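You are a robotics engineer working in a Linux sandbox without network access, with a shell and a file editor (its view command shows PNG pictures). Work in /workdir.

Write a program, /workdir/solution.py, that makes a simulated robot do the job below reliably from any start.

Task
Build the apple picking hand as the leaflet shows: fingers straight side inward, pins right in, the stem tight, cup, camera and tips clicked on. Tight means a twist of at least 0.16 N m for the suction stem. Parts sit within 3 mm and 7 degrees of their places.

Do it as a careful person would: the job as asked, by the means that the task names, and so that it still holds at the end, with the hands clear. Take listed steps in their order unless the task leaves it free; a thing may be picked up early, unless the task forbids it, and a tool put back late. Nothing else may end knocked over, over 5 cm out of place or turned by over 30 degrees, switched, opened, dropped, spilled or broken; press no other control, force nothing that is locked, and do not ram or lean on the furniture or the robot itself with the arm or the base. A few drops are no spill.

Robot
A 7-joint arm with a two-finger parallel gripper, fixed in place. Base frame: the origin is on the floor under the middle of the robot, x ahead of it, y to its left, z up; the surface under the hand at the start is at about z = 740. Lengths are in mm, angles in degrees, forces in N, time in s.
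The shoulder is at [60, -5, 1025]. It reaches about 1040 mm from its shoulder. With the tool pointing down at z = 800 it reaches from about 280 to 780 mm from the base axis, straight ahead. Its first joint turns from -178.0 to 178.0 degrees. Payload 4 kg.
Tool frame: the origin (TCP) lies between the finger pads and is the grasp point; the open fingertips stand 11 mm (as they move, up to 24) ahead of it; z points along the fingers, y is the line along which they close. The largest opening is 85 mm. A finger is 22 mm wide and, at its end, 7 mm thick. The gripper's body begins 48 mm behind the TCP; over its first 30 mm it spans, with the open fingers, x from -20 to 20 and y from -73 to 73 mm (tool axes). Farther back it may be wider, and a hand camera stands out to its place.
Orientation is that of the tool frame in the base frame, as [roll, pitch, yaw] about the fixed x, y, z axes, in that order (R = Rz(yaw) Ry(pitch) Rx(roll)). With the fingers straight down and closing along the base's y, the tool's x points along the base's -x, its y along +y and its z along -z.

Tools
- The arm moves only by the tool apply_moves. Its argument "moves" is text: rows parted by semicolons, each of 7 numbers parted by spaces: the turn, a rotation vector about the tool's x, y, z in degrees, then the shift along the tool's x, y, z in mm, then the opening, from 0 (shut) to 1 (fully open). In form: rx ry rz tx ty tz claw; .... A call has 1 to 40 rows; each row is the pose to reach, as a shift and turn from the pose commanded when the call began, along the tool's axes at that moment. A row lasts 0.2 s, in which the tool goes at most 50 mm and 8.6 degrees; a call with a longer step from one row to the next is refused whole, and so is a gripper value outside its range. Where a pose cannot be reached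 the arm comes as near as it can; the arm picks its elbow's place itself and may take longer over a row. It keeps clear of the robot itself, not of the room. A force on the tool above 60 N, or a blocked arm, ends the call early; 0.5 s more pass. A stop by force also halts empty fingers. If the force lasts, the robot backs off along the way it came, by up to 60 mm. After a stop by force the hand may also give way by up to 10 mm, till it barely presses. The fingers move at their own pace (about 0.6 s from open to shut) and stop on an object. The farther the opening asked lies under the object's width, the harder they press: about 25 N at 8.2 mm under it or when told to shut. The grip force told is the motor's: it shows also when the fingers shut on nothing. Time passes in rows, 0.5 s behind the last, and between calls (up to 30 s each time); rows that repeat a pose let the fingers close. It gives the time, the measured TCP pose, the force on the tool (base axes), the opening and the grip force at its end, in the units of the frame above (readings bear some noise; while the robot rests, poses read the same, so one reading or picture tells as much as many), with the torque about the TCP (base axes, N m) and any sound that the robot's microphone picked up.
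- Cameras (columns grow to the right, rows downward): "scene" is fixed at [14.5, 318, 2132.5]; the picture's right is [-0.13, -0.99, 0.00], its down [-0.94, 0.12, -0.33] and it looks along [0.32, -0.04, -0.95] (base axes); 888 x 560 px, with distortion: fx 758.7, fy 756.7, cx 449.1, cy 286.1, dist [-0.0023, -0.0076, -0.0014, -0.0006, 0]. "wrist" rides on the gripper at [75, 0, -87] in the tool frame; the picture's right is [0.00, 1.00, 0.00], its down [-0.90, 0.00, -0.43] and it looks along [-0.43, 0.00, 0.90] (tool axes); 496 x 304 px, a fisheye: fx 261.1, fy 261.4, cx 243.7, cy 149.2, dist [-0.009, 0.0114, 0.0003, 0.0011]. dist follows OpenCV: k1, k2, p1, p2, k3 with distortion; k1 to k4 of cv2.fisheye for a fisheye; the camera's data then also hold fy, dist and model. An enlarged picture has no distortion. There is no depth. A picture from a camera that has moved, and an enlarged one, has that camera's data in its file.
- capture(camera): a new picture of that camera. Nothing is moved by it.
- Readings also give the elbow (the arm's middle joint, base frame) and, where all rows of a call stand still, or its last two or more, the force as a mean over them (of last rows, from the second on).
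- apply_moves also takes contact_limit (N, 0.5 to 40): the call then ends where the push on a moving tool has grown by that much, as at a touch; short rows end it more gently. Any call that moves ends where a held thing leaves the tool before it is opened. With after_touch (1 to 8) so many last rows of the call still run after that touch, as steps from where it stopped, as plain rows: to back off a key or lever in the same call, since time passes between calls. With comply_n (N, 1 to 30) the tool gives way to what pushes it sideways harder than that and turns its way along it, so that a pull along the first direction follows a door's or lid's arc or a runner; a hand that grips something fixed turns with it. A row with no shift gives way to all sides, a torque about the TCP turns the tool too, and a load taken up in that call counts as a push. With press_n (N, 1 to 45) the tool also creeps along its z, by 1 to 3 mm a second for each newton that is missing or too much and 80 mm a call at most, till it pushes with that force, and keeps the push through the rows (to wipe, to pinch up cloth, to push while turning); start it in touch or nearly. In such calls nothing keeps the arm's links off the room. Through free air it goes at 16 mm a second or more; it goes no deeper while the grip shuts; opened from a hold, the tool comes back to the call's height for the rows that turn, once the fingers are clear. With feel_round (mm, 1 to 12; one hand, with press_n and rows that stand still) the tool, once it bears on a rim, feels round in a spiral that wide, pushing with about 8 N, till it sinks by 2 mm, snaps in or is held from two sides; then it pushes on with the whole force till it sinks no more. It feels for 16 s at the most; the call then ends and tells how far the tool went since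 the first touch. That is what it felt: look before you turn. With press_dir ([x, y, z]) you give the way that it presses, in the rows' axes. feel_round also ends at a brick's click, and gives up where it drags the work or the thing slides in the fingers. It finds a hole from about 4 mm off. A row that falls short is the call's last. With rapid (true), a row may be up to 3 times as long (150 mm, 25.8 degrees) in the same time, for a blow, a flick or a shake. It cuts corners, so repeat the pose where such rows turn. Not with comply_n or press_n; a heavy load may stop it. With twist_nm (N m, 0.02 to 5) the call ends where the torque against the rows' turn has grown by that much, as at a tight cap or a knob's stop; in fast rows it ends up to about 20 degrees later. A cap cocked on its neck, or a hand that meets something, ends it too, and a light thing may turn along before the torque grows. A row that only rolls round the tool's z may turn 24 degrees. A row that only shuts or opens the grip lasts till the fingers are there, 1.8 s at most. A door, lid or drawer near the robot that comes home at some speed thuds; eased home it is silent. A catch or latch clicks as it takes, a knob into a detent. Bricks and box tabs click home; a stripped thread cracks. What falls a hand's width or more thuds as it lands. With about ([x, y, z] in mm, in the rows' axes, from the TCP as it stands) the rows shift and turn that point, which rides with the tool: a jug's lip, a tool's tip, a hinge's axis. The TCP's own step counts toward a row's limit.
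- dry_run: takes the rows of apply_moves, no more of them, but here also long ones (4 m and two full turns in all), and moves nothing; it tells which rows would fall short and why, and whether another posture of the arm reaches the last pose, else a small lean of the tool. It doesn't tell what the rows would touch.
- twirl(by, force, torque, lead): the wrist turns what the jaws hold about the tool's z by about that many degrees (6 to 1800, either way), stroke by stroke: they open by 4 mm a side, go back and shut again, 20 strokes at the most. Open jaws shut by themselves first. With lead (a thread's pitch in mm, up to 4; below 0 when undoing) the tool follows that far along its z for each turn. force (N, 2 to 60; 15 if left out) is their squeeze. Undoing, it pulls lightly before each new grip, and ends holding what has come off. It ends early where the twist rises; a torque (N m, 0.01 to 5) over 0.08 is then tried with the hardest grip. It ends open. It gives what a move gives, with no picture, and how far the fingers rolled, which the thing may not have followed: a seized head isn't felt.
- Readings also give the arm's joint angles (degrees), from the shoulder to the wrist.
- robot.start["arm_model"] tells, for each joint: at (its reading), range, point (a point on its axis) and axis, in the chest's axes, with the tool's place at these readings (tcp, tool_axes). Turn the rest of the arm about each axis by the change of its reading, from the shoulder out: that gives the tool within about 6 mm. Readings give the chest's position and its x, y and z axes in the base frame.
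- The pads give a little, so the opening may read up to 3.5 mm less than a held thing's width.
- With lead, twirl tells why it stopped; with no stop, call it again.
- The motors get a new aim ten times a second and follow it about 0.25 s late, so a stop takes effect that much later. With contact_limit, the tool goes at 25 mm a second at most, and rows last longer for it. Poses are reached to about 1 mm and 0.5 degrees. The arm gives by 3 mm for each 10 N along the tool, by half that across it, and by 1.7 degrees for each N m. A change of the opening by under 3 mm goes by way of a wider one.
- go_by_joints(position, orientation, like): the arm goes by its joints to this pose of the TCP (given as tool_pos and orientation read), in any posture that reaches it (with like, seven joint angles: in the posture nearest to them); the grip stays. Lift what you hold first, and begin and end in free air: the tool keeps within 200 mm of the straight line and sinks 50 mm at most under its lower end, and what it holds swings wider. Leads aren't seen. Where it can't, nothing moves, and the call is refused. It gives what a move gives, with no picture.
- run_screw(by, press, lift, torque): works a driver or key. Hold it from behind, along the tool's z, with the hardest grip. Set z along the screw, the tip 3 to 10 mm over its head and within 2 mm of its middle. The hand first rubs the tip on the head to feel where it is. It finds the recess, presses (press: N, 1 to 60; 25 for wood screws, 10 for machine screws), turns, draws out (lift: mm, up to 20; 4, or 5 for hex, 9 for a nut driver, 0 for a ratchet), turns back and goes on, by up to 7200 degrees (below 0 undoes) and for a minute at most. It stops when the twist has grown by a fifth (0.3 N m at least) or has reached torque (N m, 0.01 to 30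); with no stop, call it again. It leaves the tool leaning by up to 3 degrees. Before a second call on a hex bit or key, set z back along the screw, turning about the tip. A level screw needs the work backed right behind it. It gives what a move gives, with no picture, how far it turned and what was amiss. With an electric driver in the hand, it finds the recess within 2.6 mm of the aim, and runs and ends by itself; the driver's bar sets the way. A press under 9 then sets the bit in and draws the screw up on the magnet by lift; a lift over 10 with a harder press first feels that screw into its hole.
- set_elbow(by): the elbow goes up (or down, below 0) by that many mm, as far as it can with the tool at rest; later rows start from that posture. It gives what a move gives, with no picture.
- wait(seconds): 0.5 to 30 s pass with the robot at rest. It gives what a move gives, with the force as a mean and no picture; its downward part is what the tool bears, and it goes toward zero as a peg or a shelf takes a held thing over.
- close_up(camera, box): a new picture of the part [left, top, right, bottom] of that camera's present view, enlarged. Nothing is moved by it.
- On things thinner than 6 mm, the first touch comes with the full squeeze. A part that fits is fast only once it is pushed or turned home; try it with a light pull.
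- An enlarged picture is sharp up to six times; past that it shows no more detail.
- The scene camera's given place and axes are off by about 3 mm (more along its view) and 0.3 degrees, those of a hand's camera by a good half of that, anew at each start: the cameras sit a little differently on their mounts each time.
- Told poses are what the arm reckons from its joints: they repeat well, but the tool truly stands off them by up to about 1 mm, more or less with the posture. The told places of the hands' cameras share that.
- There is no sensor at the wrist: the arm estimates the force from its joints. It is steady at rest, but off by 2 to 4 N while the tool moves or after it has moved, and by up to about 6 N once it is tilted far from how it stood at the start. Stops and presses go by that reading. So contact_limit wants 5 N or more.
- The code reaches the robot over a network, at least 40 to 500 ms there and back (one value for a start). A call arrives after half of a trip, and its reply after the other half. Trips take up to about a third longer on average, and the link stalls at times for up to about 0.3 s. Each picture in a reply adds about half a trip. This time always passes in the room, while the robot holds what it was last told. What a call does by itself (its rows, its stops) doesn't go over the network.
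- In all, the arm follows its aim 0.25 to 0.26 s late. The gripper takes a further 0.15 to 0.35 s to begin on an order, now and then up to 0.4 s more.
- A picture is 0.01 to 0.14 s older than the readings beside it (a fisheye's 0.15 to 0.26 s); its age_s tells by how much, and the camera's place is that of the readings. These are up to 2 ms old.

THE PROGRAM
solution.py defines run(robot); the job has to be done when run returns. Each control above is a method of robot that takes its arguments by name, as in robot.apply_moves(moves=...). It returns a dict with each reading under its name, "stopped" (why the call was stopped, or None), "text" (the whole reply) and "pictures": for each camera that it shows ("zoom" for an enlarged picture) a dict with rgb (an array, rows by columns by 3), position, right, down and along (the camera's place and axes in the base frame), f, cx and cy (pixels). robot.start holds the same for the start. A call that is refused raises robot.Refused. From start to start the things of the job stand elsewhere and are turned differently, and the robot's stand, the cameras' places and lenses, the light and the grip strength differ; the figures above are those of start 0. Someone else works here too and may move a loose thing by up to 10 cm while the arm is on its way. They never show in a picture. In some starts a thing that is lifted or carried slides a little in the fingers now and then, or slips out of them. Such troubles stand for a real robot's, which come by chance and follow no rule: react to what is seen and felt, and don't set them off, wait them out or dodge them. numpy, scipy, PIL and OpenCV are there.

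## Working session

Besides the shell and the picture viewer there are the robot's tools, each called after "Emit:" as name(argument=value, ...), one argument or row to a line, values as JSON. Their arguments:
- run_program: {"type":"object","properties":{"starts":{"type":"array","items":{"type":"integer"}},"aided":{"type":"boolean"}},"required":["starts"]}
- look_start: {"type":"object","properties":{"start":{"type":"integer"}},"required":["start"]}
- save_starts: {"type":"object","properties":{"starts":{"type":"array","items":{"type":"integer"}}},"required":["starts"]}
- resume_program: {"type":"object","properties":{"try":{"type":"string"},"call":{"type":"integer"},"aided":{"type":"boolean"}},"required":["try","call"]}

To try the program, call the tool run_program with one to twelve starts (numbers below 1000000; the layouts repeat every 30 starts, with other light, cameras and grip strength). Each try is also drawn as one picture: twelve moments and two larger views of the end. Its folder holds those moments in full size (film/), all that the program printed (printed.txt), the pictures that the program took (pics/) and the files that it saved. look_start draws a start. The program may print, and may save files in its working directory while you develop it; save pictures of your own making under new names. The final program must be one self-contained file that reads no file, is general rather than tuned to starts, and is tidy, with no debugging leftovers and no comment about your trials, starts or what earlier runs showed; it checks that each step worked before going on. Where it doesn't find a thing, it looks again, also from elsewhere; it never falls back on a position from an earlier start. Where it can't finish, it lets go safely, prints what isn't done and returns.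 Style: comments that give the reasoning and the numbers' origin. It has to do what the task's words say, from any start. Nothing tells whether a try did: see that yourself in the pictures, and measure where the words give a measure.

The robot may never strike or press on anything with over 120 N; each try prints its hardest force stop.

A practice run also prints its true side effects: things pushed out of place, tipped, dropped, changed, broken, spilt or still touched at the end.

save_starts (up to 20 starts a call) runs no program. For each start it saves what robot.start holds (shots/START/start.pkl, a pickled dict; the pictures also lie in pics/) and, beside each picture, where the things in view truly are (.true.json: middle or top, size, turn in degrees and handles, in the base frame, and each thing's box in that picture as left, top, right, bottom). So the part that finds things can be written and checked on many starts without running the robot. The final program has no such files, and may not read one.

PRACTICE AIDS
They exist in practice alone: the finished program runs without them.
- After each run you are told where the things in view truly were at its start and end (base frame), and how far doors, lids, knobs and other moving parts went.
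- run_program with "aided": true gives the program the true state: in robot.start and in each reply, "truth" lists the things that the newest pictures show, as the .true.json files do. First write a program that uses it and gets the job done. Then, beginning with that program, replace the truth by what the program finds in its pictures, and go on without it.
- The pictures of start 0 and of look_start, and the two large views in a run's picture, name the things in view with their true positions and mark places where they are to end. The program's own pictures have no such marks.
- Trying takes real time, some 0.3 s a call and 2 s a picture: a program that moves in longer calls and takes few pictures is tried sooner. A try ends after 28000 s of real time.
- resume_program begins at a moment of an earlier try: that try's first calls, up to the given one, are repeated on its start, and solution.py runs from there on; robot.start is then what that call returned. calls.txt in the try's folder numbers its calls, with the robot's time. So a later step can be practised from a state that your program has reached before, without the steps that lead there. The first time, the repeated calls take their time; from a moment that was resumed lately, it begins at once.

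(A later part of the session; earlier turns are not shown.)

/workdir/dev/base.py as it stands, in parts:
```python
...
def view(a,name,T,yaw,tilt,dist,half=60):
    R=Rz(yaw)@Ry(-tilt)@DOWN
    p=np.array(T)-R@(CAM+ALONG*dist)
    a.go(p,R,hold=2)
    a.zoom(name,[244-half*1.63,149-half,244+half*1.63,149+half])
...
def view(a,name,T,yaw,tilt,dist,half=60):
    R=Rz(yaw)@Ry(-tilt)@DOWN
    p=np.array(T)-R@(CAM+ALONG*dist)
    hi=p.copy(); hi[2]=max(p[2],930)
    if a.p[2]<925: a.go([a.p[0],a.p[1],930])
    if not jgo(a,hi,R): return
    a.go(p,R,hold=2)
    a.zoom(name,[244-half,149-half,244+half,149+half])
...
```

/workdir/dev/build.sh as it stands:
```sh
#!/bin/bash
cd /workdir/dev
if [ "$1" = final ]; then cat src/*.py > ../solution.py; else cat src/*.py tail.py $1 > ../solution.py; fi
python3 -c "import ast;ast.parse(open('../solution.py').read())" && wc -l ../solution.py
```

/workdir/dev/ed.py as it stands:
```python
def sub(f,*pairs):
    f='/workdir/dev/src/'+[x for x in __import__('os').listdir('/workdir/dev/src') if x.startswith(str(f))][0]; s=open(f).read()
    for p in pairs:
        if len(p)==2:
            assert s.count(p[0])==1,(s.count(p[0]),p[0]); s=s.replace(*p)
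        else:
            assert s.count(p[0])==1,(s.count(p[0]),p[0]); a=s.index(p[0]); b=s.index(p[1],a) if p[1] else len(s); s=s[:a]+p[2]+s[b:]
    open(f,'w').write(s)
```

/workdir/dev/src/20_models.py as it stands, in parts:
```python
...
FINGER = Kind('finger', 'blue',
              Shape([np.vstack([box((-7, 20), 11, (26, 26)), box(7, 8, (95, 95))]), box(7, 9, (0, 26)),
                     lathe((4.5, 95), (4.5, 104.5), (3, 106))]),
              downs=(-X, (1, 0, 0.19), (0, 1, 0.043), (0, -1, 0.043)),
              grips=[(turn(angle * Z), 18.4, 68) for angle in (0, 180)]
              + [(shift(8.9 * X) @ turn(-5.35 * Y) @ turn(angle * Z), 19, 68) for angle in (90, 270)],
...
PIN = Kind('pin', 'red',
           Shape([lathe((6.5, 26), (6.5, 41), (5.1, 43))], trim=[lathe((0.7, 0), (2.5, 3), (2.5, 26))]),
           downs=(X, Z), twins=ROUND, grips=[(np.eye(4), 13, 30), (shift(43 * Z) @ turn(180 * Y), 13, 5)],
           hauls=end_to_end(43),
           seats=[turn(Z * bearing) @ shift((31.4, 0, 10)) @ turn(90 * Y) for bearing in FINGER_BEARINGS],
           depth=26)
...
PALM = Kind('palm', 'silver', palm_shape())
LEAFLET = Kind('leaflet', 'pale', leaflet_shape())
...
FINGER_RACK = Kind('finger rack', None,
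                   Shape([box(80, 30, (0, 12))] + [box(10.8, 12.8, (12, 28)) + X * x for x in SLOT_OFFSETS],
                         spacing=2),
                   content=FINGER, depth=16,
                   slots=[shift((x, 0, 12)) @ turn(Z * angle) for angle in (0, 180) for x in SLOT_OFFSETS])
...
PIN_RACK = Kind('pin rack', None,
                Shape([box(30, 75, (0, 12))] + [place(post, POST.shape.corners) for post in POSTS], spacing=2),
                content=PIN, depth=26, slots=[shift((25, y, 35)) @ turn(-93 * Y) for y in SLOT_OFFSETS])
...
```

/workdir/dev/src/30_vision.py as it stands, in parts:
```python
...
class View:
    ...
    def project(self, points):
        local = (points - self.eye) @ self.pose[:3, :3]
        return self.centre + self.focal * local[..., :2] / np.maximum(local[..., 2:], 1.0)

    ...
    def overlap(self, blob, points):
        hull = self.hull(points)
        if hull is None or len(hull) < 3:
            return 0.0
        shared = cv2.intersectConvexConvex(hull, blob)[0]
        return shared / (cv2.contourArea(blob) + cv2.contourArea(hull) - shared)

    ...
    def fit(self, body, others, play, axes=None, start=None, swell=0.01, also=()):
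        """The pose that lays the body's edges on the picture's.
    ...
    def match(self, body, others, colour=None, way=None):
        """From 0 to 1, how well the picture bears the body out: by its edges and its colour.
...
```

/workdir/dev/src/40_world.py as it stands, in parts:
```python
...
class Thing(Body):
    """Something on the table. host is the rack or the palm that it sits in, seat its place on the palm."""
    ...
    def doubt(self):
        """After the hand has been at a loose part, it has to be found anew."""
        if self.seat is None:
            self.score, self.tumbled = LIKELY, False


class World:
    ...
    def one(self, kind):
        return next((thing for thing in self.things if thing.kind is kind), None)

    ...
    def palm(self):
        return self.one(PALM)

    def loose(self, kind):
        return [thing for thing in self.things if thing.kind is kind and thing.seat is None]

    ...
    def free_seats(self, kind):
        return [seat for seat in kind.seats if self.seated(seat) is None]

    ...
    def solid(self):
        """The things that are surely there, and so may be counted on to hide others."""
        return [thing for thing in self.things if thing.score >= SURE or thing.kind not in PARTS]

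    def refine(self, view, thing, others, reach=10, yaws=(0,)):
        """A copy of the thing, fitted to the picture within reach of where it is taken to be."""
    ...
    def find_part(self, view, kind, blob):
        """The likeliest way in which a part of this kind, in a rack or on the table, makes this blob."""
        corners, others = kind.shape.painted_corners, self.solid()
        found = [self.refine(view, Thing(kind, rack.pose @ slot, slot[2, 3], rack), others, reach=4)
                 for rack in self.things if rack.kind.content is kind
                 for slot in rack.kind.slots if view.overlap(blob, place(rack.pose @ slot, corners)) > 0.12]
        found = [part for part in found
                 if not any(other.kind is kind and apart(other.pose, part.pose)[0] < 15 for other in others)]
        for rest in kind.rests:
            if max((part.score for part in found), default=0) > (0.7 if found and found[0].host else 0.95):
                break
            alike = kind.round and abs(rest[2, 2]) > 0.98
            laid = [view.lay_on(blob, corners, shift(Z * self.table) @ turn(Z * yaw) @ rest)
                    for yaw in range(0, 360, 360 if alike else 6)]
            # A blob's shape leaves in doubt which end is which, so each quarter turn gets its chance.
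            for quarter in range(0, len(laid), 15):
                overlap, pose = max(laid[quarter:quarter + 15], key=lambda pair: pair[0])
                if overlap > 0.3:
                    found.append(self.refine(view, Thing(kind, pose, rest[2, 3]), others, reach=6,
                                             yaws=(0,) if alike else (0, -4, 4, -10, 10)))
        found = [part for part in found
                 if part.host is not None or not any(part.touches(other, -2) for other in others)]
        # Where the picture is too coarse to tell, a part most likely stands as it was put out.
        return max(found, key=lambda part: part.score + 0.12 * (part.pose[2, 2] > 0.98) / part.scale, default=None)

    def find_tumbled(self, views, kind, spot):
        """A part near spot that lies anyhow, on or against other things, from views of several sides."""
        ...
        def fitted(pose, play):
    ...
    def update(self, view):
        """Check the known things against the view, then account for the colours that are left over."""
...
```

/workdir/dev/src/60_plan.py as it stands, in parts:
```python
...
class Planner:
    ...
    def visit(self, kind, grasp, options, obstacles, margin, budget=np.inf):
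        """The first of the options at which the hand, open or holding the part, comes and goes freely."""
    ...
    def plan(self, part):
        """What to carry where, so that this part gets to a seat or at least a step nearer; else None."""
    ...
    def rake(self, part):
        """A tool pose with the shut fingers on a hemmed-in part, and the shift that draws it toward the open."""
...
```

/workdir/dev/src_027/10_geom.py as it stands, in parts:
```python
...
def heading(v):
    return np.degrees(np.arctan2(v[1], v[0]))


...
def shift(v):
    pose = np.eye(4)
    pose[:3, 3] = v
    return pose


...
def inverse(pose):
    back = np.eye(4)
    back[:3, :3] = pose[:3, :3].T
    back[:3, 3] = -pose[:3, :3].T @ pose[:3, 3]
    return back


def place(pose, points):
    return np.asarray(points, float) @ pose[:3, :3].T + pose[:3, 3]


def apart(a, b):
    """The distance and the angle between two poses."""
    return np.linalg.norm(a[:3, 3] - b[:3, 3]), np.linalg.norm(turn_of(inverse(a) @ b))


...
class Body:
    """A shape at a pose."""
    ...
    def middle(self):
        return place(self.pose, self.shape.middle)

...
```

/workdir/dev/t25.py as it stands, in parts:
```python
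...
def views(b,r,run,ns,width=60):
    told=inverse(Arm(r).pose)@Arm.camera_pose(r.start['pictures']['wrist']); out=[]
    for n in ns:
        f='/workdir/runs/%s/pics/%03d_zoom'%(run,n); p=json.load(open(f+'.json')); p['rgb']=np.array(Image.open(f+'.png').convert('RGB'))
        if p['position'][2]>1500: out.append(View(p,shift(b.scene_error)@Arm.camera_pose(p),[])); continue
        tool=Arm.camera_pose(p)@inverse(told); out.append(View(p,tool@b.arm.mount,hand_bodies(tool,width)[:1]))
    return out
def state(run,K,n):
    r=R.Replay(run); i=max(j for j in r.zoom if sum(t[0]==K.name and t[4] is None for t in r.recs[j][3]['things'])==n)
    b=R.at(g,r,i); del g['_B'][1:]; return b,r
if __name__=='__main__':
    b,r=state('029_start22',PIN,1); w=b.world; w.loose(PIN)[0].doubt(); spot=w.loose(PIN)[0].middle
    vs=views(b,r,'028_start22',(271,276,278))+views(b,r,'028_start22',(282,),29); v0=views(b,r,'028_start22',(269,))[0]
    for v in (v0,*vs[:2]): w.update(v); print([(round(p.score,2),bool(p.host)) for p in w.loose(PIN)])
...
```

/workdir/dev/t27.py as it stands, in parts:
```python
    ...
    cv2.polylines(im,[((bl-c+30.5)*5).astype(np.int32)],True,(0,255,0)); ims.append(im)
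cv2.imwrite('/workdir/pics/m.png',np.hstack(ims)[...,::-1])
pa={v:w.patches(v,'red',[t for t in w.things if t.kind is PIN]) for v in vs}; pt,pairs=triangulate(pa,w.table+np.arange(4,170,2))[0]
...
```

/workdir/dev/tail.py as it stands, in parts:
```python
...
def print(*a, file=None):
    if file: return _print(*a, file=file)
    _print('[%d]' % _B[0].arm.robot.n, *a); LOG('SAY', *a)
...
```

```bash
cd /workdir/dev; sed -n 290,335p src/70_task.py; cat src/60_plan.py
```

```text
        tool, way = self.planner.rake(part)
        arm.grip(0)
        self.travel(tool @ shift(-STAND_OFF * Z))
        arm.follow(between(arm.aim, tool, 4), contact_limit=TOUCH)
        bearing = shift(-RAKE_DEPTH * Z) @ arm.press(-Z, TOUCH)
        # It goes slowly, lest a round part roll off.
        arm.follow([bearing] + between(bearing, shift(way) @ bearing, 2), contact_limit=2 * TOUCH)
        arm.go(arm.aim @ shift(-STAND_OFF * Z), step=10)
        self.wary = True

    def draw_pin(self, pin, visit):
        """Draw a pin out of its post.

        The rack is so light that any rub drags it along; it then cocks on the pin and locks.
        So the pin is levelled, which gives it 0.5 mm of play all round. Until only its point is
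        in, it is held with a mere 4 N, which lets it yield as much again.
        """
        arm, rack, closing = self.arm, pin.host, self.arm.pose
        way_out = -rack.pose[:3, 0] * np.linalg.norm(visit.exit[0])
        inside = np.clip(PIN.depth - (inverse(rack.pose @ rack.kind.slots[0]) @ pin.pose)[2, 3], 5, PIN.depth)
        level = turn_about(place(pin.pose, inside / 2 * Z), turn_onto(pin.pose[:3, 2], way_out)) @ closing
        level = shift(Z * self.pin_lifts[0]) @ level
        arm.grip(PIN.grips[0][1] - 1.5)
        with self.venture():
            arm.move([level] + between(level, shift((inside - 4) * unit(way_out)) @ level, 3))
            arm.opening = 0
            arm.go(shift(way_out) @ level, step=3)
            moved = self.world.refine(arm.hand_view(WIDE), rack, [], reach=36, yaws=range(-8, 9, 2))
            dragged = (moved.pose @ inverse(rack.pose) @ pin.pose - pin.pose)[:3, 3]
            if moved.score > LIKELY and (way_out - dragged) @ unit(way_out) < inside - 2:
                self.pin_lifts.rotate(-1)
                raise Trouble('the pin took its rack along')

    def check_grip(self):
        if self.grasp and self.arm.width < self.grasp.width - 7:
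            self.arm.grip(self.grasp.width + 8)
            self.grasp = None
            raise Trouble(f'the {self.kind.name} slipped out of the fingers')

    def sight_held(self, view):
        """Measure how the part sits in the jaws: it can slide along the pads and turn between them."""
        kind, tool = self.kind, self.arm.pose
        taken, pads = Body(kind.shape, tool @ self.grasp.hold), tool @ shift(Z * (fingertip(self.grasp.width) - 8))
        others = [thing for thing in self.world.things if thing.seat is not None]

        def fitted(pose, play, start=None):


# --------------------------------------------------------------------------------------
# Planning: a grasp has to suit both where the part is and where it goes.
# --------------------------------------------------------------------------------------
STAND_OFF = 50.0        # the hand waits this far back from a grasp: clear of the part, which is mid-picture
MARGINS = (6, 2, 0.8)   # from loose neighbours: roomy if it can be had, at the least the error of a look
SNUG = 1.2              # from the table and from what the part sits in, which are measured closely
RAKE_DEPTH = 2.0        # under the point of touch: by the arm's give that makes about 6 N
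LEANS = (0, 6, 12, 18, 24, 31, 40, 50, 60, 70, 80, 90)

# A place for a part: its pose there, the ways out (lists of shifts), what it sits in, its seat.
Berth = collections.namedtuple('Berth', 'pose exits host seat')
# The part's pose in the tool frame, its width between the pads, and how poor a hold that is.
Grasp = collections.namedtuple('Grasp', 'hold width cost')
# The tool's pose at a berth, the part's way out, and how wide the jaws may open there.
Visit = collections.namedtuple('Visit', 'berth tool exit opening cost')
# Which part to take, by what grasp and visit, and the berth to bring it to.
Plan = collections.namedtuple('Plan', 'part grasp visit goal')


@functools.lru_cache(maxsize=None)
def grasps_of(kind):
    """All ways to hold a part: the hand leans about the line along which the pads close."""
    grasps = []
    for (number, (grip, width, floor)), lean, side, across, rise in itertools.product(
            enumerate([*kind.grips, *kind.hauls]), LEANS, (1, -1), (11, 7.5, 4.5), (0, 3, 7)):
        haul = number >= len(kind.grips)
        held = place(inverse(grip), kind.shape.corners)[:, 2].max() - floor - rise
        if held < 5 or (lean, side, across) == (0, -1, 11) or (haul and (rise or lean not in (0, 31, 60, 90))):
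            continue
        cost = (4 if haul else 0.3 * number) + (11 - across) ** 2 / 20 + rise / 3
        sin, cos = np.sin(np.radians(lean)) + 1e-9, np.cos(np.radians(lean)) + 1e-9
        # The pads' leading corner reaches past the part's axis by across, and the axis leaves the
        # pads, by their end or by their side, at the grip's floor. The corner is rounded by 5 mm.
        across = max(across, 4.5 + 5 * (sin + cos - 1))
        abreast = np.array([side * (11 - across * cos), 0, fingertip(width) - across * sin])
        inside = min(across * sin / cos, (22 - across * cos) / sin)
        hold = frame(Y, np.array([side * sin, 0, -cos]), abreast) @ shift(-Z * (inside + floor + rise))
        grasps.append(Grasp(hold @ inverse(grip), width, cost))
    # The jaws must not meet a wider stretch of the part first.
    return [grasp for grasp in grasps
            if not Body(kind.shape, grasp.hold).touches(Body(jaws_shape(grasp.width + 3), np.eye(4)), 0)]


def socket_berth(kind, pose, host, seat=None):
    """A part leaves a seat or a slot along its axis; a pin must also clear the finger's bulge."""
    depth = (host.kind if seat is None else kind).depth + (14 if kind is PIN else 8)
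    return Berth(pose, [[pose[:3, 2] * depth]], host, seat)


class Planner:
    def __init__(self, world, arm):
        self.world, self.arm = world, arm

    def clear(self, bodies, obstacles, margin, host=None):
        def room(thing):
            return min(margin, SNUG) if host is not None and host in (thing, thing.host) else margin

        return (all(body.heights.min() > self.world.table + min(margin, SNUG) for body in bodies)
                and not any(body.touches(thing, room(thing)) for body in bodies for thing in obstacles))

    def table_berth(self, pose):
        """From the table a part goes straight up, or first out from under the palm's rim."""
        away = unit((pose[:3, 3] - self.world.palm.pose[:3, 3]) * (1, 1, 0))
        return Berth(pose, [[30 * Z]] + [[3 * Z + out * away, 30 * Z + out * away] for out in (15, 35)], None, None)

    def berth_of(self, part):
        if part.host is None:
            return self.table_berth(part.pose)
        return socket_berth(part.kind, part.pose, part.host, part.seat)

    def seat_pose(self, kind, seat):
        """A tip's seat is its finger's stud, which the play in the socket lets stand up to 3 mm off."""
        if kind is TIP:
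            number = next(n for n, other in enumerate(TIP.seats) if other is seat)
            return self.world.seated(FINGER.seats[number]).pose @ inverse(FINGER.seats[number]) @ seat
        return self.world.palm.pose @ seat

    def free_spots(self, obstacles):
        """The three roomiest spots within easy reach. Lying between things, they are on the table."""
        middles = np.array([thing.middle for thing in obstacles if thing.score >= SURE or thing.kind not in PARTS])
        spots = np.vstack([(a + b) / 2 for a, b in itertools.combinations([*middles, *self.world.vacated], 2)]
                          + self.world.vacated) * (1, 1, 0) + Z * self.world.table
        taken = np.vstack([place(thing.pose, thing.shape.probes[::3]) for thing in obstacles])
        room = np.linalg.norm(spots[:, None, :2] - taken[:, :2], axis=2).min(axis=1)
        merit = np.minimum(room, 110) - 0.2 * np.abs(np.linalg.norm((spots - SHOULDER)[:, :2], axis=1) - 520)
        chosen = []
        for spot in spots[np.argsort(-merit)]:
            if all(np.linalg.norm(spot - other) > 80 for other in chosen):
                chosen.append(spot)
        return chosen[:3]

    def seat_berth(self, kind, seat):
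        return socket_berth(kind, self.seat_pose(kind, seat), self.world.palm, seat)

    def free_seats(self, kind):
        return [self.seat_berth(kind, seat) for seat in self.world.free_seats(kind)]

    def free_slots(self, kind):
        """Fingers can't stand on the table, but they can in their rack."""
        rack = self.world.one(FINGER_RACK)
        poses = [rack.pose @ slot for slot in rack.kind.slots] if rack and kind is FINGER else []
        return [socket_berth(kind, pose, rack) for pose in poses
                if all(apart(pose, other.pose)[0] > 20 for other in self.world.loose(kind))]

    def stopovers(self, kind, obstacles):
        """Lists of berths from which a new grasp can do better, the handiest first."""
        yield self.free_slots(kind)
        for rest, spot in itertools.product(kind.rests, self.free_spots(obstacles)):
            # Laid crosswise to the arm, a part can be taken from either end with the camera either way.
            standing = rest[2, 2] > 0.98
            poses = [shift(spot + Z * (0 if standing else 3))
                     @ turn(Z * (heading(spot - SHOULDER) + yaw - heading(rest[:3, 2]))) @ rest
                     for yaw in ((0, 45, 90, 135) if standing and not kind.round else (100, 260))]
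            yield [self.table_berth(pose) for pose in poses
                   if not any(Body(kind.shape, pose).touches(thing, 10) for thing in obstacles)]

    def options(self, kind, grasp, berths):
        """(cost, berth, tool pose) for all the poses within the arm's range, the cheapest first."""
        if not berths:
            return []
        tools = np.array([berth.pose for berth in berths])[:, None] @ kind.twins @ inverse(grasp.hold)
        lifted = np.array([shift(berth.exits[0][-1]) for berth in berths])[:, None] @ tools
        costs = np.max([strain(poses) for poses in (tools, tools @ shift(-STAND_OFF * Z), lifted)], axis=0)
        # The root makes a plan stick once the hand has turned to it.
        costs += 0.3 * np.linalg.norm(tools[..., :3, :3] - self.arm.pose[:3, :3], axis=(-1, -2)) ** 0.5
        return sorted(((costs[at], berths[at[0]], tools[at]) for at in zip(*np.nonzero(np.isfinite(costs)))),
                      key=lambda option: option[0])

    def visit(self, kind, grasp, options, obstacles, margin, budget=np.inf):
        """The first of the options at which the hand, open or holding the part, comes and goes freely."""
        def and_above(pose):
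            return [pose] + [within_reach(shift(Z * up) @ pose) for up in (35, 70, 110, 150)]

        def hand_clear(poses, opening):
            return all(self.clear(hand_bodies(pose, opening), obstacles, margin, berth.host) for pose in poses)

        def exit_clear(exit):
            poses = [shift(exit[0] / 2) @ tool, shift(exit[0]) @ tool, *and_above(shift(exit[-1]) @ tool)]
            in_the_way = [thing for thing in obstacles if berth.host is None or berth.host not in (thing, thing.host)]
            return hand_clear(poses, grasp.width) and not any(
                Body(kind.shape, pose @ grasp.hold).touches(thing, margin - 3)
                for pose in poses for thing in in_the_way)

        for cost, berth, tool in options:
            if cost >= budget:
                break
            if not hand_clear([tool], grasp.width):
                continue
            way_in = [tool, tool @ shift(-Z * STAND_OFF / 2), *and_above(tool @ shift(-Z * STAND_OFF))]
            spare = next((spare for spare in (16, 8) if hand_clear(way_in, grasp.width + spare)), None)
            exit = spare and next((exit for exit in berth.exits if exit_clear(exit)), None)
            if exit:
                return Visit(berth, tool, exit, grasp.width + spare, cost)
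        return None

    def carry(self, part, berths, obstacles):
        """The cheapest plan that takes a part to one of these berths, or None."""
        kind, grasps = part.kind, grasps_of(part.kind)
        starts = [self.options(kind, grasp, [self.berth_of(part)]) for grasp in grasps]
        ends = [here and self.options(kind, grasp, berths) for grasp, here in zip(grasps, starts)]
        # A tight fit costs as much as leaning by 35 degrees at both ends.
        bounds = sorted((grasps[n].cost + starts[n][0][0] + ends[n][0][0] + 3 * tight, n, tight)
                        for n in range(len(grasps)) if ends[n] for tight in range(len(MARGINS)))
        best, least = None, np.inf
        for bound, n, tight in bounds:
            if bound >= least:
                break
            grasp, margin, spent = grasps[n], MARGINS[tight], grasps[n].cost + 3 * tight
            first = self.visit(kind, grasp, starts[n], obstacles, margin, least - spent - ends[n][0][0])
            second = first and self.visit(kind, grasp, ends[n], obstacles, margin, least - spent - first.cost)
            if second:
                best, least = Plan(part, grasp, first, second.berth), spent + first.cost + second.cost
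        return best

    def plan(self, part):
        """What to carry where, so that this part gets to a seat or at least a step nearer; else None."""
        kind, world = part.kind, self.world
        obstacles = world.besides(part)
        plan = self.carry(part, self.free_seats(kind), obstacles)
        if plan is None and kind is FINGER:
            # A hand that has to lean to reach the rack can't serve the far socket. A finger that is
            # in already can be taken upright, though, and so move over to make room.
            for other in filter(None, map(world.seated, kind.seats)):
                if plan is None and self.carry(part, [self.seat_berth(kind, other.seat)],
                                               [thing for thing in obstacles if thing is not other]):
                    plan = self.carry(other, self.free_seats(kind), world.besides(other))
        return plan or self.detour(part, obstacles)

    def revise(self, plan):
        """The same plan for a part that has been seen anew, as long as the hand all but fits; else None."""
        part = plan.part
        options = [option for option in self.options(part.kind, plan.grasp, [self.berth_of(part)])
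                   if apart(option[2], plan.visit.tool)[1] < 7]
        visit = self.visit(part.kind, plan.grasp, options, self.world.besides(part), -1)
        return visit and plan._replace(visit=visit._replace(opening=plan.visit.opening))

    def detour(self, part, obstacles):
        """A plan that lays a part anew, if it can be had so that the next grasp gets it further."""
        kind, fallback = part.kind, None
        for berths in self.stopovers(kind, obstacles):
            berths = [berth for berth in berths if sum(apart(berth.pose, part.pose)) > 40]
            while plan := self.carry(part, berths, obstacles):
                laid = Thing(kind, plan.goal.pose, 0.0)
                laid.pose = shift(Z * (self.world.table - laid.heights.min())) @ laid.pose
                if plan.goal.host or self.carry(laid, self.free_seats(kind) + self.free_slots(kind), obstacles):
                    return plan
                fallback, berths = fallback or plan, [berth for berth in berths if berth is not plan.goal]
        return fallback

    def slide(self, rack, goal):
        """A plan that slides the pin rack straight to a new pose by one of its posts, or None."""
        obstacles = [thing for thing in self.world.things if rack not in (thing, thing.host)]
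        for post in POSTS:
            way = between(rack.pose @ post, goal @ post, 10)
            # It may stand in touch with a neighbour, and brush past that.
            if any(Body(rack.shape, pose @ inverse(post)).touches(thing, -0.5) for pose in way for thing in obstacles):
                continue
            plan = self.carry(Thing(POST, rack.pose @ post, 0.0), [self.table_berth(goal @ post)], obstacles)
            if plan and all(self.clear(hand_bodies(pose @ inverse(plan.grasp.hold), plan.grasp.width), obstacles, SNUG)
                            for pose in way):
                return plan
        return None

    def make_room(self, rack):
        """The shortest slide after which all the rack's pins can be drawn with room to spare, or None."""
        others = [thing for thing in self.world.things if rack not in (thing, thing.host)]

        def drawable(pin):
            berths, obstacles = [self.berth_of(pin)], others + [pin.host]
            return (any(self.visit(PIN, grasp, self.options(PIN, grasp, berths), obstacles, MARGINS[0] + 3)
                        for grasp in grasps_of(PIN) if grasp.cost == 0)
                    and self.carry(pin, self.free_seats(PIN), obstacles))

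        changes = [shift(offset) @ turn_about(rack.middle, Z * yaw) for offset in grid(140, 20) for yaw in (0, -20, 20)]
        for change in sorted(changes, key=lambda change: sum(apart(rack.pose, change @ rack.pose))):
            moved = Thing(PIN_RACK, change @ rack.pose, 0.0)
            pins = [Thing(PIN, change @ pin.pose, pin.height, moved) for pin in self.world.things if pin.host is rack]
            if not any(moved.touches(thing, 4) for thing in others) and all(map(drawable, pins)):
                if plan := self.slide(rack, moved.pose):
                    return plan
        return None

    def rake(self, part):
        """A tool pose with the shut fingers on a hemmed-in part, and the shift that draws it toward the open."""
        obstacles, corners = self.world.besides(part), part.shape.painted_corners
        plumb = place(part.pose, (corners.min(0) + corners.max(0)) / 2) + Z * np.arange(0, 60, 0.5)[:, None]
        top = plumb[part.hides(plumb, plumb[-1] + 100 * Z, grow=0).argmin()]
        taken = np.vstack([place(thing.pose, thing.shape.probes) for thing in obstacles])
        taken = taken[taken[:, 2] > part.heights.min() - 1]
        ways = ring(30, 0, sides=24)
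        for way in sorted(ways, key=lambda way: -np.linalg.norm((taken - top - way)[:, :2], axis=1).min()):
            if any(Body(part.shape, shift(share * way + 2 * Z) @ part.pose).touches(thing, -2)
                   for share in (0.3, 0.6, 1) for thing in obstacles):
                continue
            for tilt, roll in itertools.product((0, 25, 50), sorted(range(-150, 151, 30), key=abs)):
                tool = turn_about(top, tilt * np.cross(Z, unit(way))) @ upright_tool(top, roll)
                tool = shift(top - outermost(place(tool, jaws_shape(0).painted_corners), -Z) - RAKE_DEPTH * Z) @ tool
                poses = [shift(share * way + up * Z) @ tool @ shift(-back * STAND_OFF * Z)
                         for share in (0, 0.5, 1) for back, up in ((0, 0), (0.5, 0), (1, 0), (1, 40), (1, 90))]
                if np.isfinite(strain(np.array(poses[:3]))).all() and all(
                        self.clear(hand_bodies(pose, 0), obstacles, -RAKE_DEPTH) for pose in poses):
                    return tool, way
        raise Trouble(f'the hand has no room at the {part.kind.name}')

    def put(self, kind, grasp, goal):
        """The visit that sets the held part down: at goal if the grasp still allows it; with no goal, aside."""
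        def choices():
            if goal is not None:
                yield [goal if goal.seat is None else self.seat_berth(kind, goal.seat)]
                yield self.free_seats(kind)
            yield from self.stopovers(kind, self.world.things)
            # If it can't be set on a side of its own, it is lowered to the table just as it hangs.
            tools = [upright_tool(spot, roll) for spot in self.free_spots(self.world.things) for roll in (0, 90)]
            hanging = Body(kind.shape, upright_tool(np.zeros(3), 0) @ grasp.hold)
            rise = max(-hanging.heights.min(), fingertip(grasp.width) + 2)
            yield [self.table_berth(shift(rise * Z) @ tool @ grasp.hold) for tool in tools]

        for berths in choices():
            options = self.options(kind, grasp, berths)
            # The last margin lets a part that has slid a little still go in.
            for margin in (*MARGINS, -1.5):
                visit = self.visit(kind, grasp, options, self.world.things, margin)
                if visit:
                    return visit
        raise Trouble(f'there is no room to put the {kind.name} down')

    def route(self, goal, opening, load=()):
        """Poses that take the hand, with the bodies in load (tool frame), up, across and down to goal."""
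        def bodies(tool):
            return hand_bodies(tool, opening) + [Body(body.shape, tool @ body.pose) for body in load]

        def raised(tool, floor):
            return within_reach(shift(Z * max(0, floor - min(body.heights.min() for body in bodies(tool)))) @ tool)

        start, things = self.arm.aim, self.world.things
        length, angle = apart(start, goal)
        direct = between(start, goal, 15)
        if length < 8 and angle < 6:
            return direct
        if length < 140 and angle < 35 and all(self.clear(bodies(pose), things, 5) for pose in direct):
            return direct
        # Loose things may have been moved unseen, so the hand crosses above the tallest of them.
        lowest = max([self.world.table + 45] + [thing.heights.max() for thing in things
                                                if thing.kind not in (PALM, LEAFLET) and thing.seat is None]) + 18
        for floor in lowest + np.arange(0, 260, 25):
            up, over = raised(start, floor), raised(goal, floor)
            across = crossing(up, over, self.arm.joints[6])
            halves = [blend(a, b, 0.5) for a, b in zip([up, *across], across)]
            if all(self.clear(bodies(pose), things, 12) for pose in across + halves):
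                return between(start, up, 25) + across + between(over, goal, 25)
        raise Trouble('there is no clear way for the hand')
```

```bash
cd /workdir/dev; grep -n "def poses_by_outline" -A32 src/30_vision.py; grep -n "PIN" src/20_models.py
```

```text
284:def poses_by_outline(kind, point, pairs):
285-    """Poses near point, turned any way at all, in which a part fills the blobs of several views best.
286-
287-    Each tangent of a blob spans a plane with the eye, which the body has to touch from inside.
288-    """
289-    normals, eyes = [], []
290-    for (view, blob), way in itertools.product(pairs, ring(1, 0, sides=24)[:, :2]):
291-        normals.append(view.pose[:3, :3] @ unit(np.append(way, -((blob - view.centre) @ way).max() / view.focal)))
292-        eyes.append(view.eye)
293-    normals, corners = np.array(normals), kind.shape.painted_corners
294-    centre = corners.mean(axis=0)
295-
296-    def settle(pose):
297-        for tolerance in np.geomspace(20, 1.5, 14):
298-            middle, points = place(pose, centre), place(pose, corners)
299-            touching = points[(points @ normals.T).argmax(axis=0)]
300-            beyond = dot(touching - eyes, normals)
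301-            # Where it is partly hidden, a body may well reach beyond its blob.
302-            weights = 1 / (1 + (beyond / np.where(beyond > 0, tolerance, 2 * tolerance)) ** 2)
303-            slopes = np.c_[normals, np.radians(np.cross(touching - middle, normals))]
304-            step = np.linalg.solve(slopes.T * weights @ slopes + 0.02 * np.eye(6), -slopes.T * weights @ beyond)
305-            pose = shift(step[:3]) @ turn_about(middle, step[3:]) @ pose
306-        return weights.sum(), pose
307-
308-    starts = Rotation.random(150, random_state=0).as_rotvec(degrees=True)
309-    poses = []
310-    for _, pose in sorted((settle(shift(point) @ turn(start) @ shift(-centre)) for start in starts),
311-                          key=lambda pair: -pair[0]):
312-        if all((angle_between(pose[:3, 2], other[:3, 2]) if kind.round else apart(pose, other)[1]) > 12
313-               for other in poses):
314-            poses.append(pose)
315-    return poses[:20]
114:PIN = Kind('pin', 'red',
126:PARTS = (FILTER, STEM, CUP, CAMERA, FINGER, PIN, TIP)       # in the leaflet's order
140:PIN_RACK = Kind('pin rack', None,
142:                content=PIN, depth=26, slots=[shift((25, y, 35)) @ turn(-93 * Y) for y in SLOT_OFFSETS])
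```

```bash
cd /workdir/dev; python3 - <<'E'
from ed import sub
sub(40,("""        # It may also have fallen straight into a seat, where little of it shows.
        found += [fitted(self.palm.pose @ seat, (0.5, 0.7)) for seat in self.free_seats(kind)]
""","""        # It may also have fallen straight into a seat, where little of it shows.
        found += [fitted(self.palm.pose @ seat, (0.5, 0.7)) for seat in self.free_seats(kind)]
        # So does a pin that was let go half drawn from its post.
        slots = [rack.pose @ slot for rack in others if kind is PIN is rack.kind.content for slot in rack.kind.slots]
        found += [fitted(slot @ shift(out * Z), (2, 4)) for slot in slots for out in range(0, PIN.depth - 3, 4)
                  if np.linalg.norm((slot[:3, 3] - spot)[:2]) < 90
                  and not any(other.kind is PIN and apart(other.pose, slot)[0] < 15 for other in others)]
"""))
E
./build.sh; sed -n 108,150p src/20_models.py; time python3 t26.py
```

```text
2370 ../solution.py
              + [(shift(8.9 * X) @ turn(-5.35 * Y) @ turn(angle * Z), 19, 68) for angle in (90, 270)],
              hauls=[(shift(26 * Z) @ turn(180 * Y) @ turn(angle * Z), 14 if angle % 180 else 18, 3)
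                     for angle in (0, 90, 180, 270)]
              + [(shift(40 * Z) @ turn(flip * Y) @ turn(angle * Z), 21.5, -10)
                 for flip in (0, 180) for angle in (0, 180)],
              seats=[turn(Z * bearing) @ shift(46 * X) for bearing in FINGER_BEARINGS], depth=25)
PIN = Kind('pin', 'red',
           Shape([lathe((6.5, 26), (6.5, 41), (5.1, 43))], trim=[lathe((0.7, 0), (2.5, 3), (2.5, 26))]),
           downs=(X, Z), twins=ROUND, grips=[(np.eye(4), 13, 30), (shift(43 * Z) @ turn(180 * Y), 13, 5)],
           hauls=end_to_end(43),
           seats=[turn(Z * bearing) @ shift((31.4, 0, 10)) @ turn(90 * Y) for bearing in FINGER_BEARINGS],
           depth=26)
# A tip that falls may come to rest on any facet of its dome.
TIP = Kind('finger tip', 'yellow',
           Shape([lathe((9.5, 0), (9.5, 13.5), (8.95, 17.9), (6.5, 21.8), (3, 23.4))], marks=[hole(0 * Z, -Z, 4.8)]),
           downs=(-Z, X, (1, 0, 2.3), Z, (1, 0, 0.63)), twins=ROUND,
           grips=[(np.eye(4), 19, 3), (shift(18 * Z) @ turn(180 * Y), 19, 3)],
           hauls=end_to_end(23.4), seats=[seat @ shift(95 * Z) for seat in FINGER.seats], depth=11)
PARTS = (FILTER, STEM, CUP, CAMERA, FINGER, PIN, TIP)       # in the leaflet's order

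PALM = Kind('palm', 'silver', palm_shape())
LEAFLET = Kind('leaflet', 'pale', leaflet_shape())
HOLDER = Kind('camera holder', None, Shape([box(25, 25, (0, 12)), box(10.4, 8.4, (12, 24))], spacing=2))
FINGER_RACK = Kind('finger rack', None,
                   Shape([box(80, 30, (0, 12))] + [box(10.8, 12.8, (12, 28)) + X * x for x in SLOT_OFFSETS],
                         spacing=2),
                   content=FINGER, depth=16,
                   slots=[shift((x, 0, 12)) @ turn(Z * angle) for angle in (0, 180) for x in SLOT_OFFSETS])
# The pins stick level in three posts, which also serve as the rack's handles; the middle one is the best.
POST = Kind('post', None, Shape([box(11, 12, (12, 44.2))]), grips=[(np.eye(4), 24, 26), (HALF_TURN, 24, 26)])
POSTS = [shift((12, y, 0)) for y in sorted(SLOT_OFFSETS, key=abs)]
# The pins' heads hang down by 3 degrees in the play of their holes.
PIN_RACK = Kind('pin rack', None,
                Shape([box(30, 75, (0, 12))] + [place(post, POST.shape.corners) for post in POSTS], spacing=2),
                content=PIN, depth=26, slots=[shift((25, y, 35)) @ turn(-93 * Y) for y in SLOT_OFFSETS])


def fingertip(opening):
    """How far the fingertips stand ahead of the TCP."""
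    return np.sqrt(LINK ** 2 - (opening / 2 - 5.5) ** 2) - 31.3


def link(a, b, radius, half_width):
patches [[392], [483], [521]] meet [(array([ 607., -105.,  769.]), 3)]
  0.73 True [ 601. -104.  760.] [ 0.4  -0.01  0.92] False [1.0, 1.0, 1.0] [0.87, 0.5, 0.61]
  0.70 True [ 619. -103.  763.] [-0.98 -0.17  0.03] False [1.0, 1.0, 1.0] [0.76, 0.7, 0.72]
  0.69 False [ 613. -104.  753.] [-0.51 -0.06  0.86] False [1.0, 1.0, 1.0] [0.9, 0.64, 0.57]
  0.69 False [ 613. -104.  753.] [-0.52 -0.05  0.85] False [1.0, 1.0, 1.0] [0.87, 0.62, 0.62]
  0.68 False [ 610. -104.  757.] [-0.15 -0.01  0.99] False [1.0, 1.0, 1.0] [0.88, 0.62, 0.7]
patches [[4993], [6260], [6725]] meet [(array([ 775., -302.,  773.]), 3), (array([ 778., -304.,  763.]), 3)]
  0.91 True [ 780. -310.  773.] [ 0.83 -0.55  0.04] False [0.9, 0.9, 0.9] [0.95, 0.74, 0.84]
  0.91 True [ 780. -310.  773.] [ 0.83 -0.55  0.04] False [0.9, 0.9, 0.9] [0.95, 0.73, 0.84]
  0.91 True [ 780. -310.  773.] [ 0.83 -0.55  0.04] False [0.9, 0.9, 0.9] [0.94, 0.73, 0.83]
  0.60 True [ 781. -306.  770.] [ 0.86 -0.5  -0.03] False [1.0, 1.0, 1.0] [0.56, 0.6, 0.63]
  0.60 True [ 781. -306.  770.] [ 0.86 -0.5  -0.03] False [1.0, 1.0, 1.0] [0.56, 0.59, 0.62]
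False
TUMBLED finger [ 765. -300.  760.] ('0.91', array([ 780.1, -309.7,  772.9]), 'axis', array([ 0.83, -0.55,  0.04]), 'low 20.4', False)
real	0m32.643s
user	0m33.698s
sys	0m0.148s
```

```bash
cd /workdir/dev; grep -n "half drawn" -A5 src/40_world.py; cat > t28.py <<'E'
from t25 import *
import builtins; print=builtins.print
b,r=state('029_start22',PIN,1); w=b.world; pin=w.loose(PIN)[0]; w.things.remove(pin)
print('table',w.table,'rack before',w.one(PIN_RACK).pose[:3,3].round(1),'pin',pin.middle.round(1))
vs=views(b,r,'028_start22',(269,271,276)); ims=[]
for v in vs:
    w.update(v); rack=w.one(PIN_RACK); print(rack.pose[:3,3].round(1),round(heading(rack.pose[:3,0]),1),round(rack.score,2),[(p.middle.round(),round(p.score,2),bool(p.host)) for p in w.loose(PIN)])
others=[t for t in w.solid() if t not in w.loose(PIN)]
for out in range(0,26,4):
  for play in ((2,4),(1,2)):
    pose=rack.pose@PIN_RACK.slots[0]@shift(out*Z)
    for _ in range(2): pose=vs[0].fit(Body(PIN.shape,pose),others,np.repeat(play,3),also=vs[1:])
    p=Body(PIN.shape,pose)
    print(out,play,(inverse(rack.pose@PIN_RACK.slots[0])@pose)[:3,3].round(1),pose[:3,2].round(2),p.middle.round(),[[round(float(v.match(p,others,c)),2) for c in {PIN.colour,PIN.hue}] for v in vs])
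for v in vs:
    c=v.project(np.array([610,-104,765.])).astype(int); ims.append(cv2.resize(v.rgb[max(c[1]-70,0):c[1]+70,max(c[0]-70,0):c[0]+70],(420,420)))
cv2.imwrite('/workdir/pics/m.png',np.hstack(ims)[...,::-1])
E
python3 t28.py
```

```text
257:        # So does a pin that was let go half drawn from its post.
258-        slots = [rack.pose @ slot for rack in others if kind is PIN is rack.kind.content for slot in rack.kind.slots]
259-        found += [fitted(slot @ shift(out * Z), (2, 4)) for slot in slots for out in range(0, PIN.depth - 3, 4)
260-                  if np.linalg.norm((slot[:3, 3] - spot)[:2]) < 90
261-                  and not any(other.kind is PIN and apart(other.pose, slot)[0] < 15 for other in others)]
262-        # A free fit always does a little better than one that keeps to the table.
table 739.2249290970408 rack before [618.1 -47.4 738.9] pin [633.8 -95.  773.1]
[619.3 -50.9 738.9] 12.3 0.77 []
[619.4 -49.5 739.1] 12.2 0.81 []
[618.  -49.9 739. ] 12.3 0.88 []
0 (2, 4) [-0.4 -1.1 -0.1] [-0.98 -0.2  -0.07] [632. -99. 772.] [[0.38], [0.28], [0.22]]
0 (1, 2) [-0.1 -0.2 -0.2] [-0.97 -0.22 -0.06] [632. -98. 773.] [[0.36], [0.26], [0.24]]
4 (2, 4) [-0.5 -1.   4.7] [-0.98 -0.2  -0.06] [ 628. -100.  772.] [[0.36], [0.26], [0.36]]
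4 (1, 2) [ 0.  -0.7  5.4] [-0.98 -0.21 -0.06] [ 627. -100.  772.] [[0.43], [0.19], [0.4]]
8 (2, 4) [ 0.6 -0.9 11.8] [-0.97 -0.18 -0.16] [ 621. -101.  771.] [[0.7], [0.79], [0.52]]
8 (1, 2) [ 0.2 -0.8 11.3] [-0.98 -0.2  -0.08] [ 621. -101.  772.] [[0.71], [0.62], [0.52]]
12 (2, 4) [ 0.2 -0.7 11.9] [-0.97 -0.19 -0.16] [ 621. -101.  770.] [[0.69], [0.78], [0.48]]
12 (1, 2) [-0.6 -0.6 11.7] [-0.98 -0.19 -0.1 ] [ 621. -101.  771.] [[0.67], [0.77], [0.57]]
16 (2, 4) [-5.8 -1.  13.7] [-0.97 -0.21 -0.08] [ 619. -102.  766.] [[0.79], [0.74], [0.47]]
16 (1, 2) [-1.5 -0.1 13.8] [-0.98 -0.21 -0.07] [ 619. -101.  770.] [[0.36], [0.47], [0.9]]
20 (2, 4) [-2.4 -0.1 19.3] [-0.97 -0.21 -0.09] [ 613. -102.  769.] [[0.31], [0.37], [0.44]]
20 (1, 2) [ 0.3 -0.8 20.1] [-0.98 -0.21 -0.05] [ 613. -103.  772.] [[0.29], [0.13], [0.38]]
24 (2, 4) [-1.3 -0.5 24.4] [-0.98 -0.2  -0.07] [ 608. -103.  770.] [[0.25], [0.28], [0.28]]
24 (1, 2) [-0.5 -0.5 24.3] [-0.98 -0.2  -0.05] [ 609. -103.  771.] [[0.24], [0.23], [0.26]]
```

View /workdir/pics/m.png

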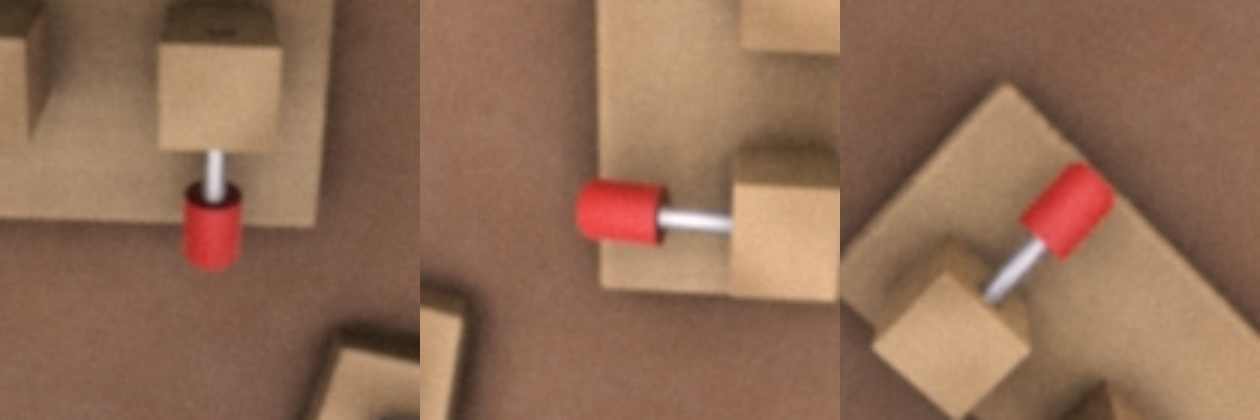

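```bash
cd /workdir/dev; python3 - <<'E'
from ed import sub
sub(40,("        # So does a pin that was let go half drawn from its post.\n","        # A free fit always does",""),
("""        corners, others = kind.shape.painted_corners, self.solid()
        found = [self.refine(view, Thing(kind, rack.pose @ slot, slot[2, 3], rack), others, reach=4)
                 for rack in self.things if rack.kind.content is kind
                 for slot in rack.kind.slots if view.overlap(blob, place(rack.pose @ slot, corners)) > 0.12]
""","""        corners, others, found = kind.shape.painted_corners, self.solid(), []
        for out in (0, 7, 14, 21) if kind is PIN else (0,):     # a pin may have been let go half drawn
            if not any(part.score > 0.7 for part in found):
                slots = [(rack, slot @ shift(out * Z))
                         for rack in self.things if rack.kind.content is kind for slot in rack.kind.slots]
                found += [self.refine(view, Thing(kind, rack.pose @ slot, slot[2, 3], rack), others, reach=4)
                          for rack, slot in slots if view.overlap(blob, place(rack.pose @ slot, corners)) > 0.12]
"""))
E
./build.sh; cat > t28.py <<'E'
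from t25 import *
import builtins; print=builtins.print
b,r=state('029_start22',PIN,1); w=b.world; pin=w.loose(PIN)[0]; pin.doubt()
vs=views(b,r,'028_start22',(269,271,276,278))+views(b,r,'028_start22',(282,),29)
for v in vs:
    w.update(v); rack=w.one(PIN_RACK); print([(p.middle.round(),round(p.score,2),p.host is rack,p.settled,(inverse(rack.pose@PIN_RACK.slots[0])@p.pose)[:3,3].round(1)) for p in w.loose(PIN)])
print(b.planner.plan(w.loose(PIN)[0]).visit.exit)
b,r=state('029_start23',FINGER,3); w=b.world; w.things.remove(min(w.loose(FINGER),key=lambda p:p.middle[1]))
vs=views(b,r,'028_start23',(138,140,145))
for v in vs: w.update(v)
p=w.find_tumbled(vs,FINGER,np.array([765,-300,760.]))
print([(t.kind.name,t.middle.round()) for t in w.things if t.kind in (FINGER,FINGER_RACK,LEAFLET,PALM)])
t=time.time(); print(b.planner.plan(p),time.time()-t)
try: print(b.planner.rake(p))
except Trouble as e: print(e)
for q in w.loose(FINGER):
    if q is not p: pl=b.planner.plan(q); print(q.middle.round(),pl and (pl.grasp.cost,pl.visit.cost,pl.goal.seat is not None))
for q in w.loose(FINGER):
    if q is not p: w.things.remove(q)
pl=b.planner.plan(p); print('alone',pl and (pl.grasp.cost,pl.visit.cost,pl.goal.seat is not None))
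cv2.imwrite('/workdir/pics/m.png',np.hstack([v.rgb for v in vs])[...,::-1])
E
python3 t28.py
```

```text
2368 ../solution.py
[(array([ 623., -101.,  773.]), np.float64(0.72), True, np.True_, array([ 0.5,  0.3, 11.1]))]
[(array([621., -99., 773.]), np.float64(0.79), True, np.True_, array([ 0.4,  0.9, 12.5]))]
[(array([ 618., -102.,  773.]), np.float64(0.86), True, np.True_, array([ 0.6, -0.5, 14.2]))]
[(array([ 617., -102.,  773.]), np.float64(0.7), True, np.True_, array([ 0.6, -0.5, 14.7]))]
[(array([ 621., -102.,  773.]), np.float64(0.7), True, np.True_, array([ 0.7, -0.6, 12.7]))]
[array([-39.03,  -8.5 ,  -2.11])]
[('palm', array([ 573., -347.,  782.])), ('leaflet', array([ 805., -480.,  872.])), ('finger rack', array([ 781., -240.,  753.])), ('finger', array([ 808., -208.,  804.])), ('finger', array([ 777., -245.,  804.])), ('finger', array([ 780., -310.,  773.]))]
None 8.68829083442688
the hand has no room at the finger
[ 808. -208.  804.] (1.5125, np.float64(1.9124249437676526), True)
[ 777. -245.  804.] (1.5125, np.float64(1.833242387445667), True)
alone None
```

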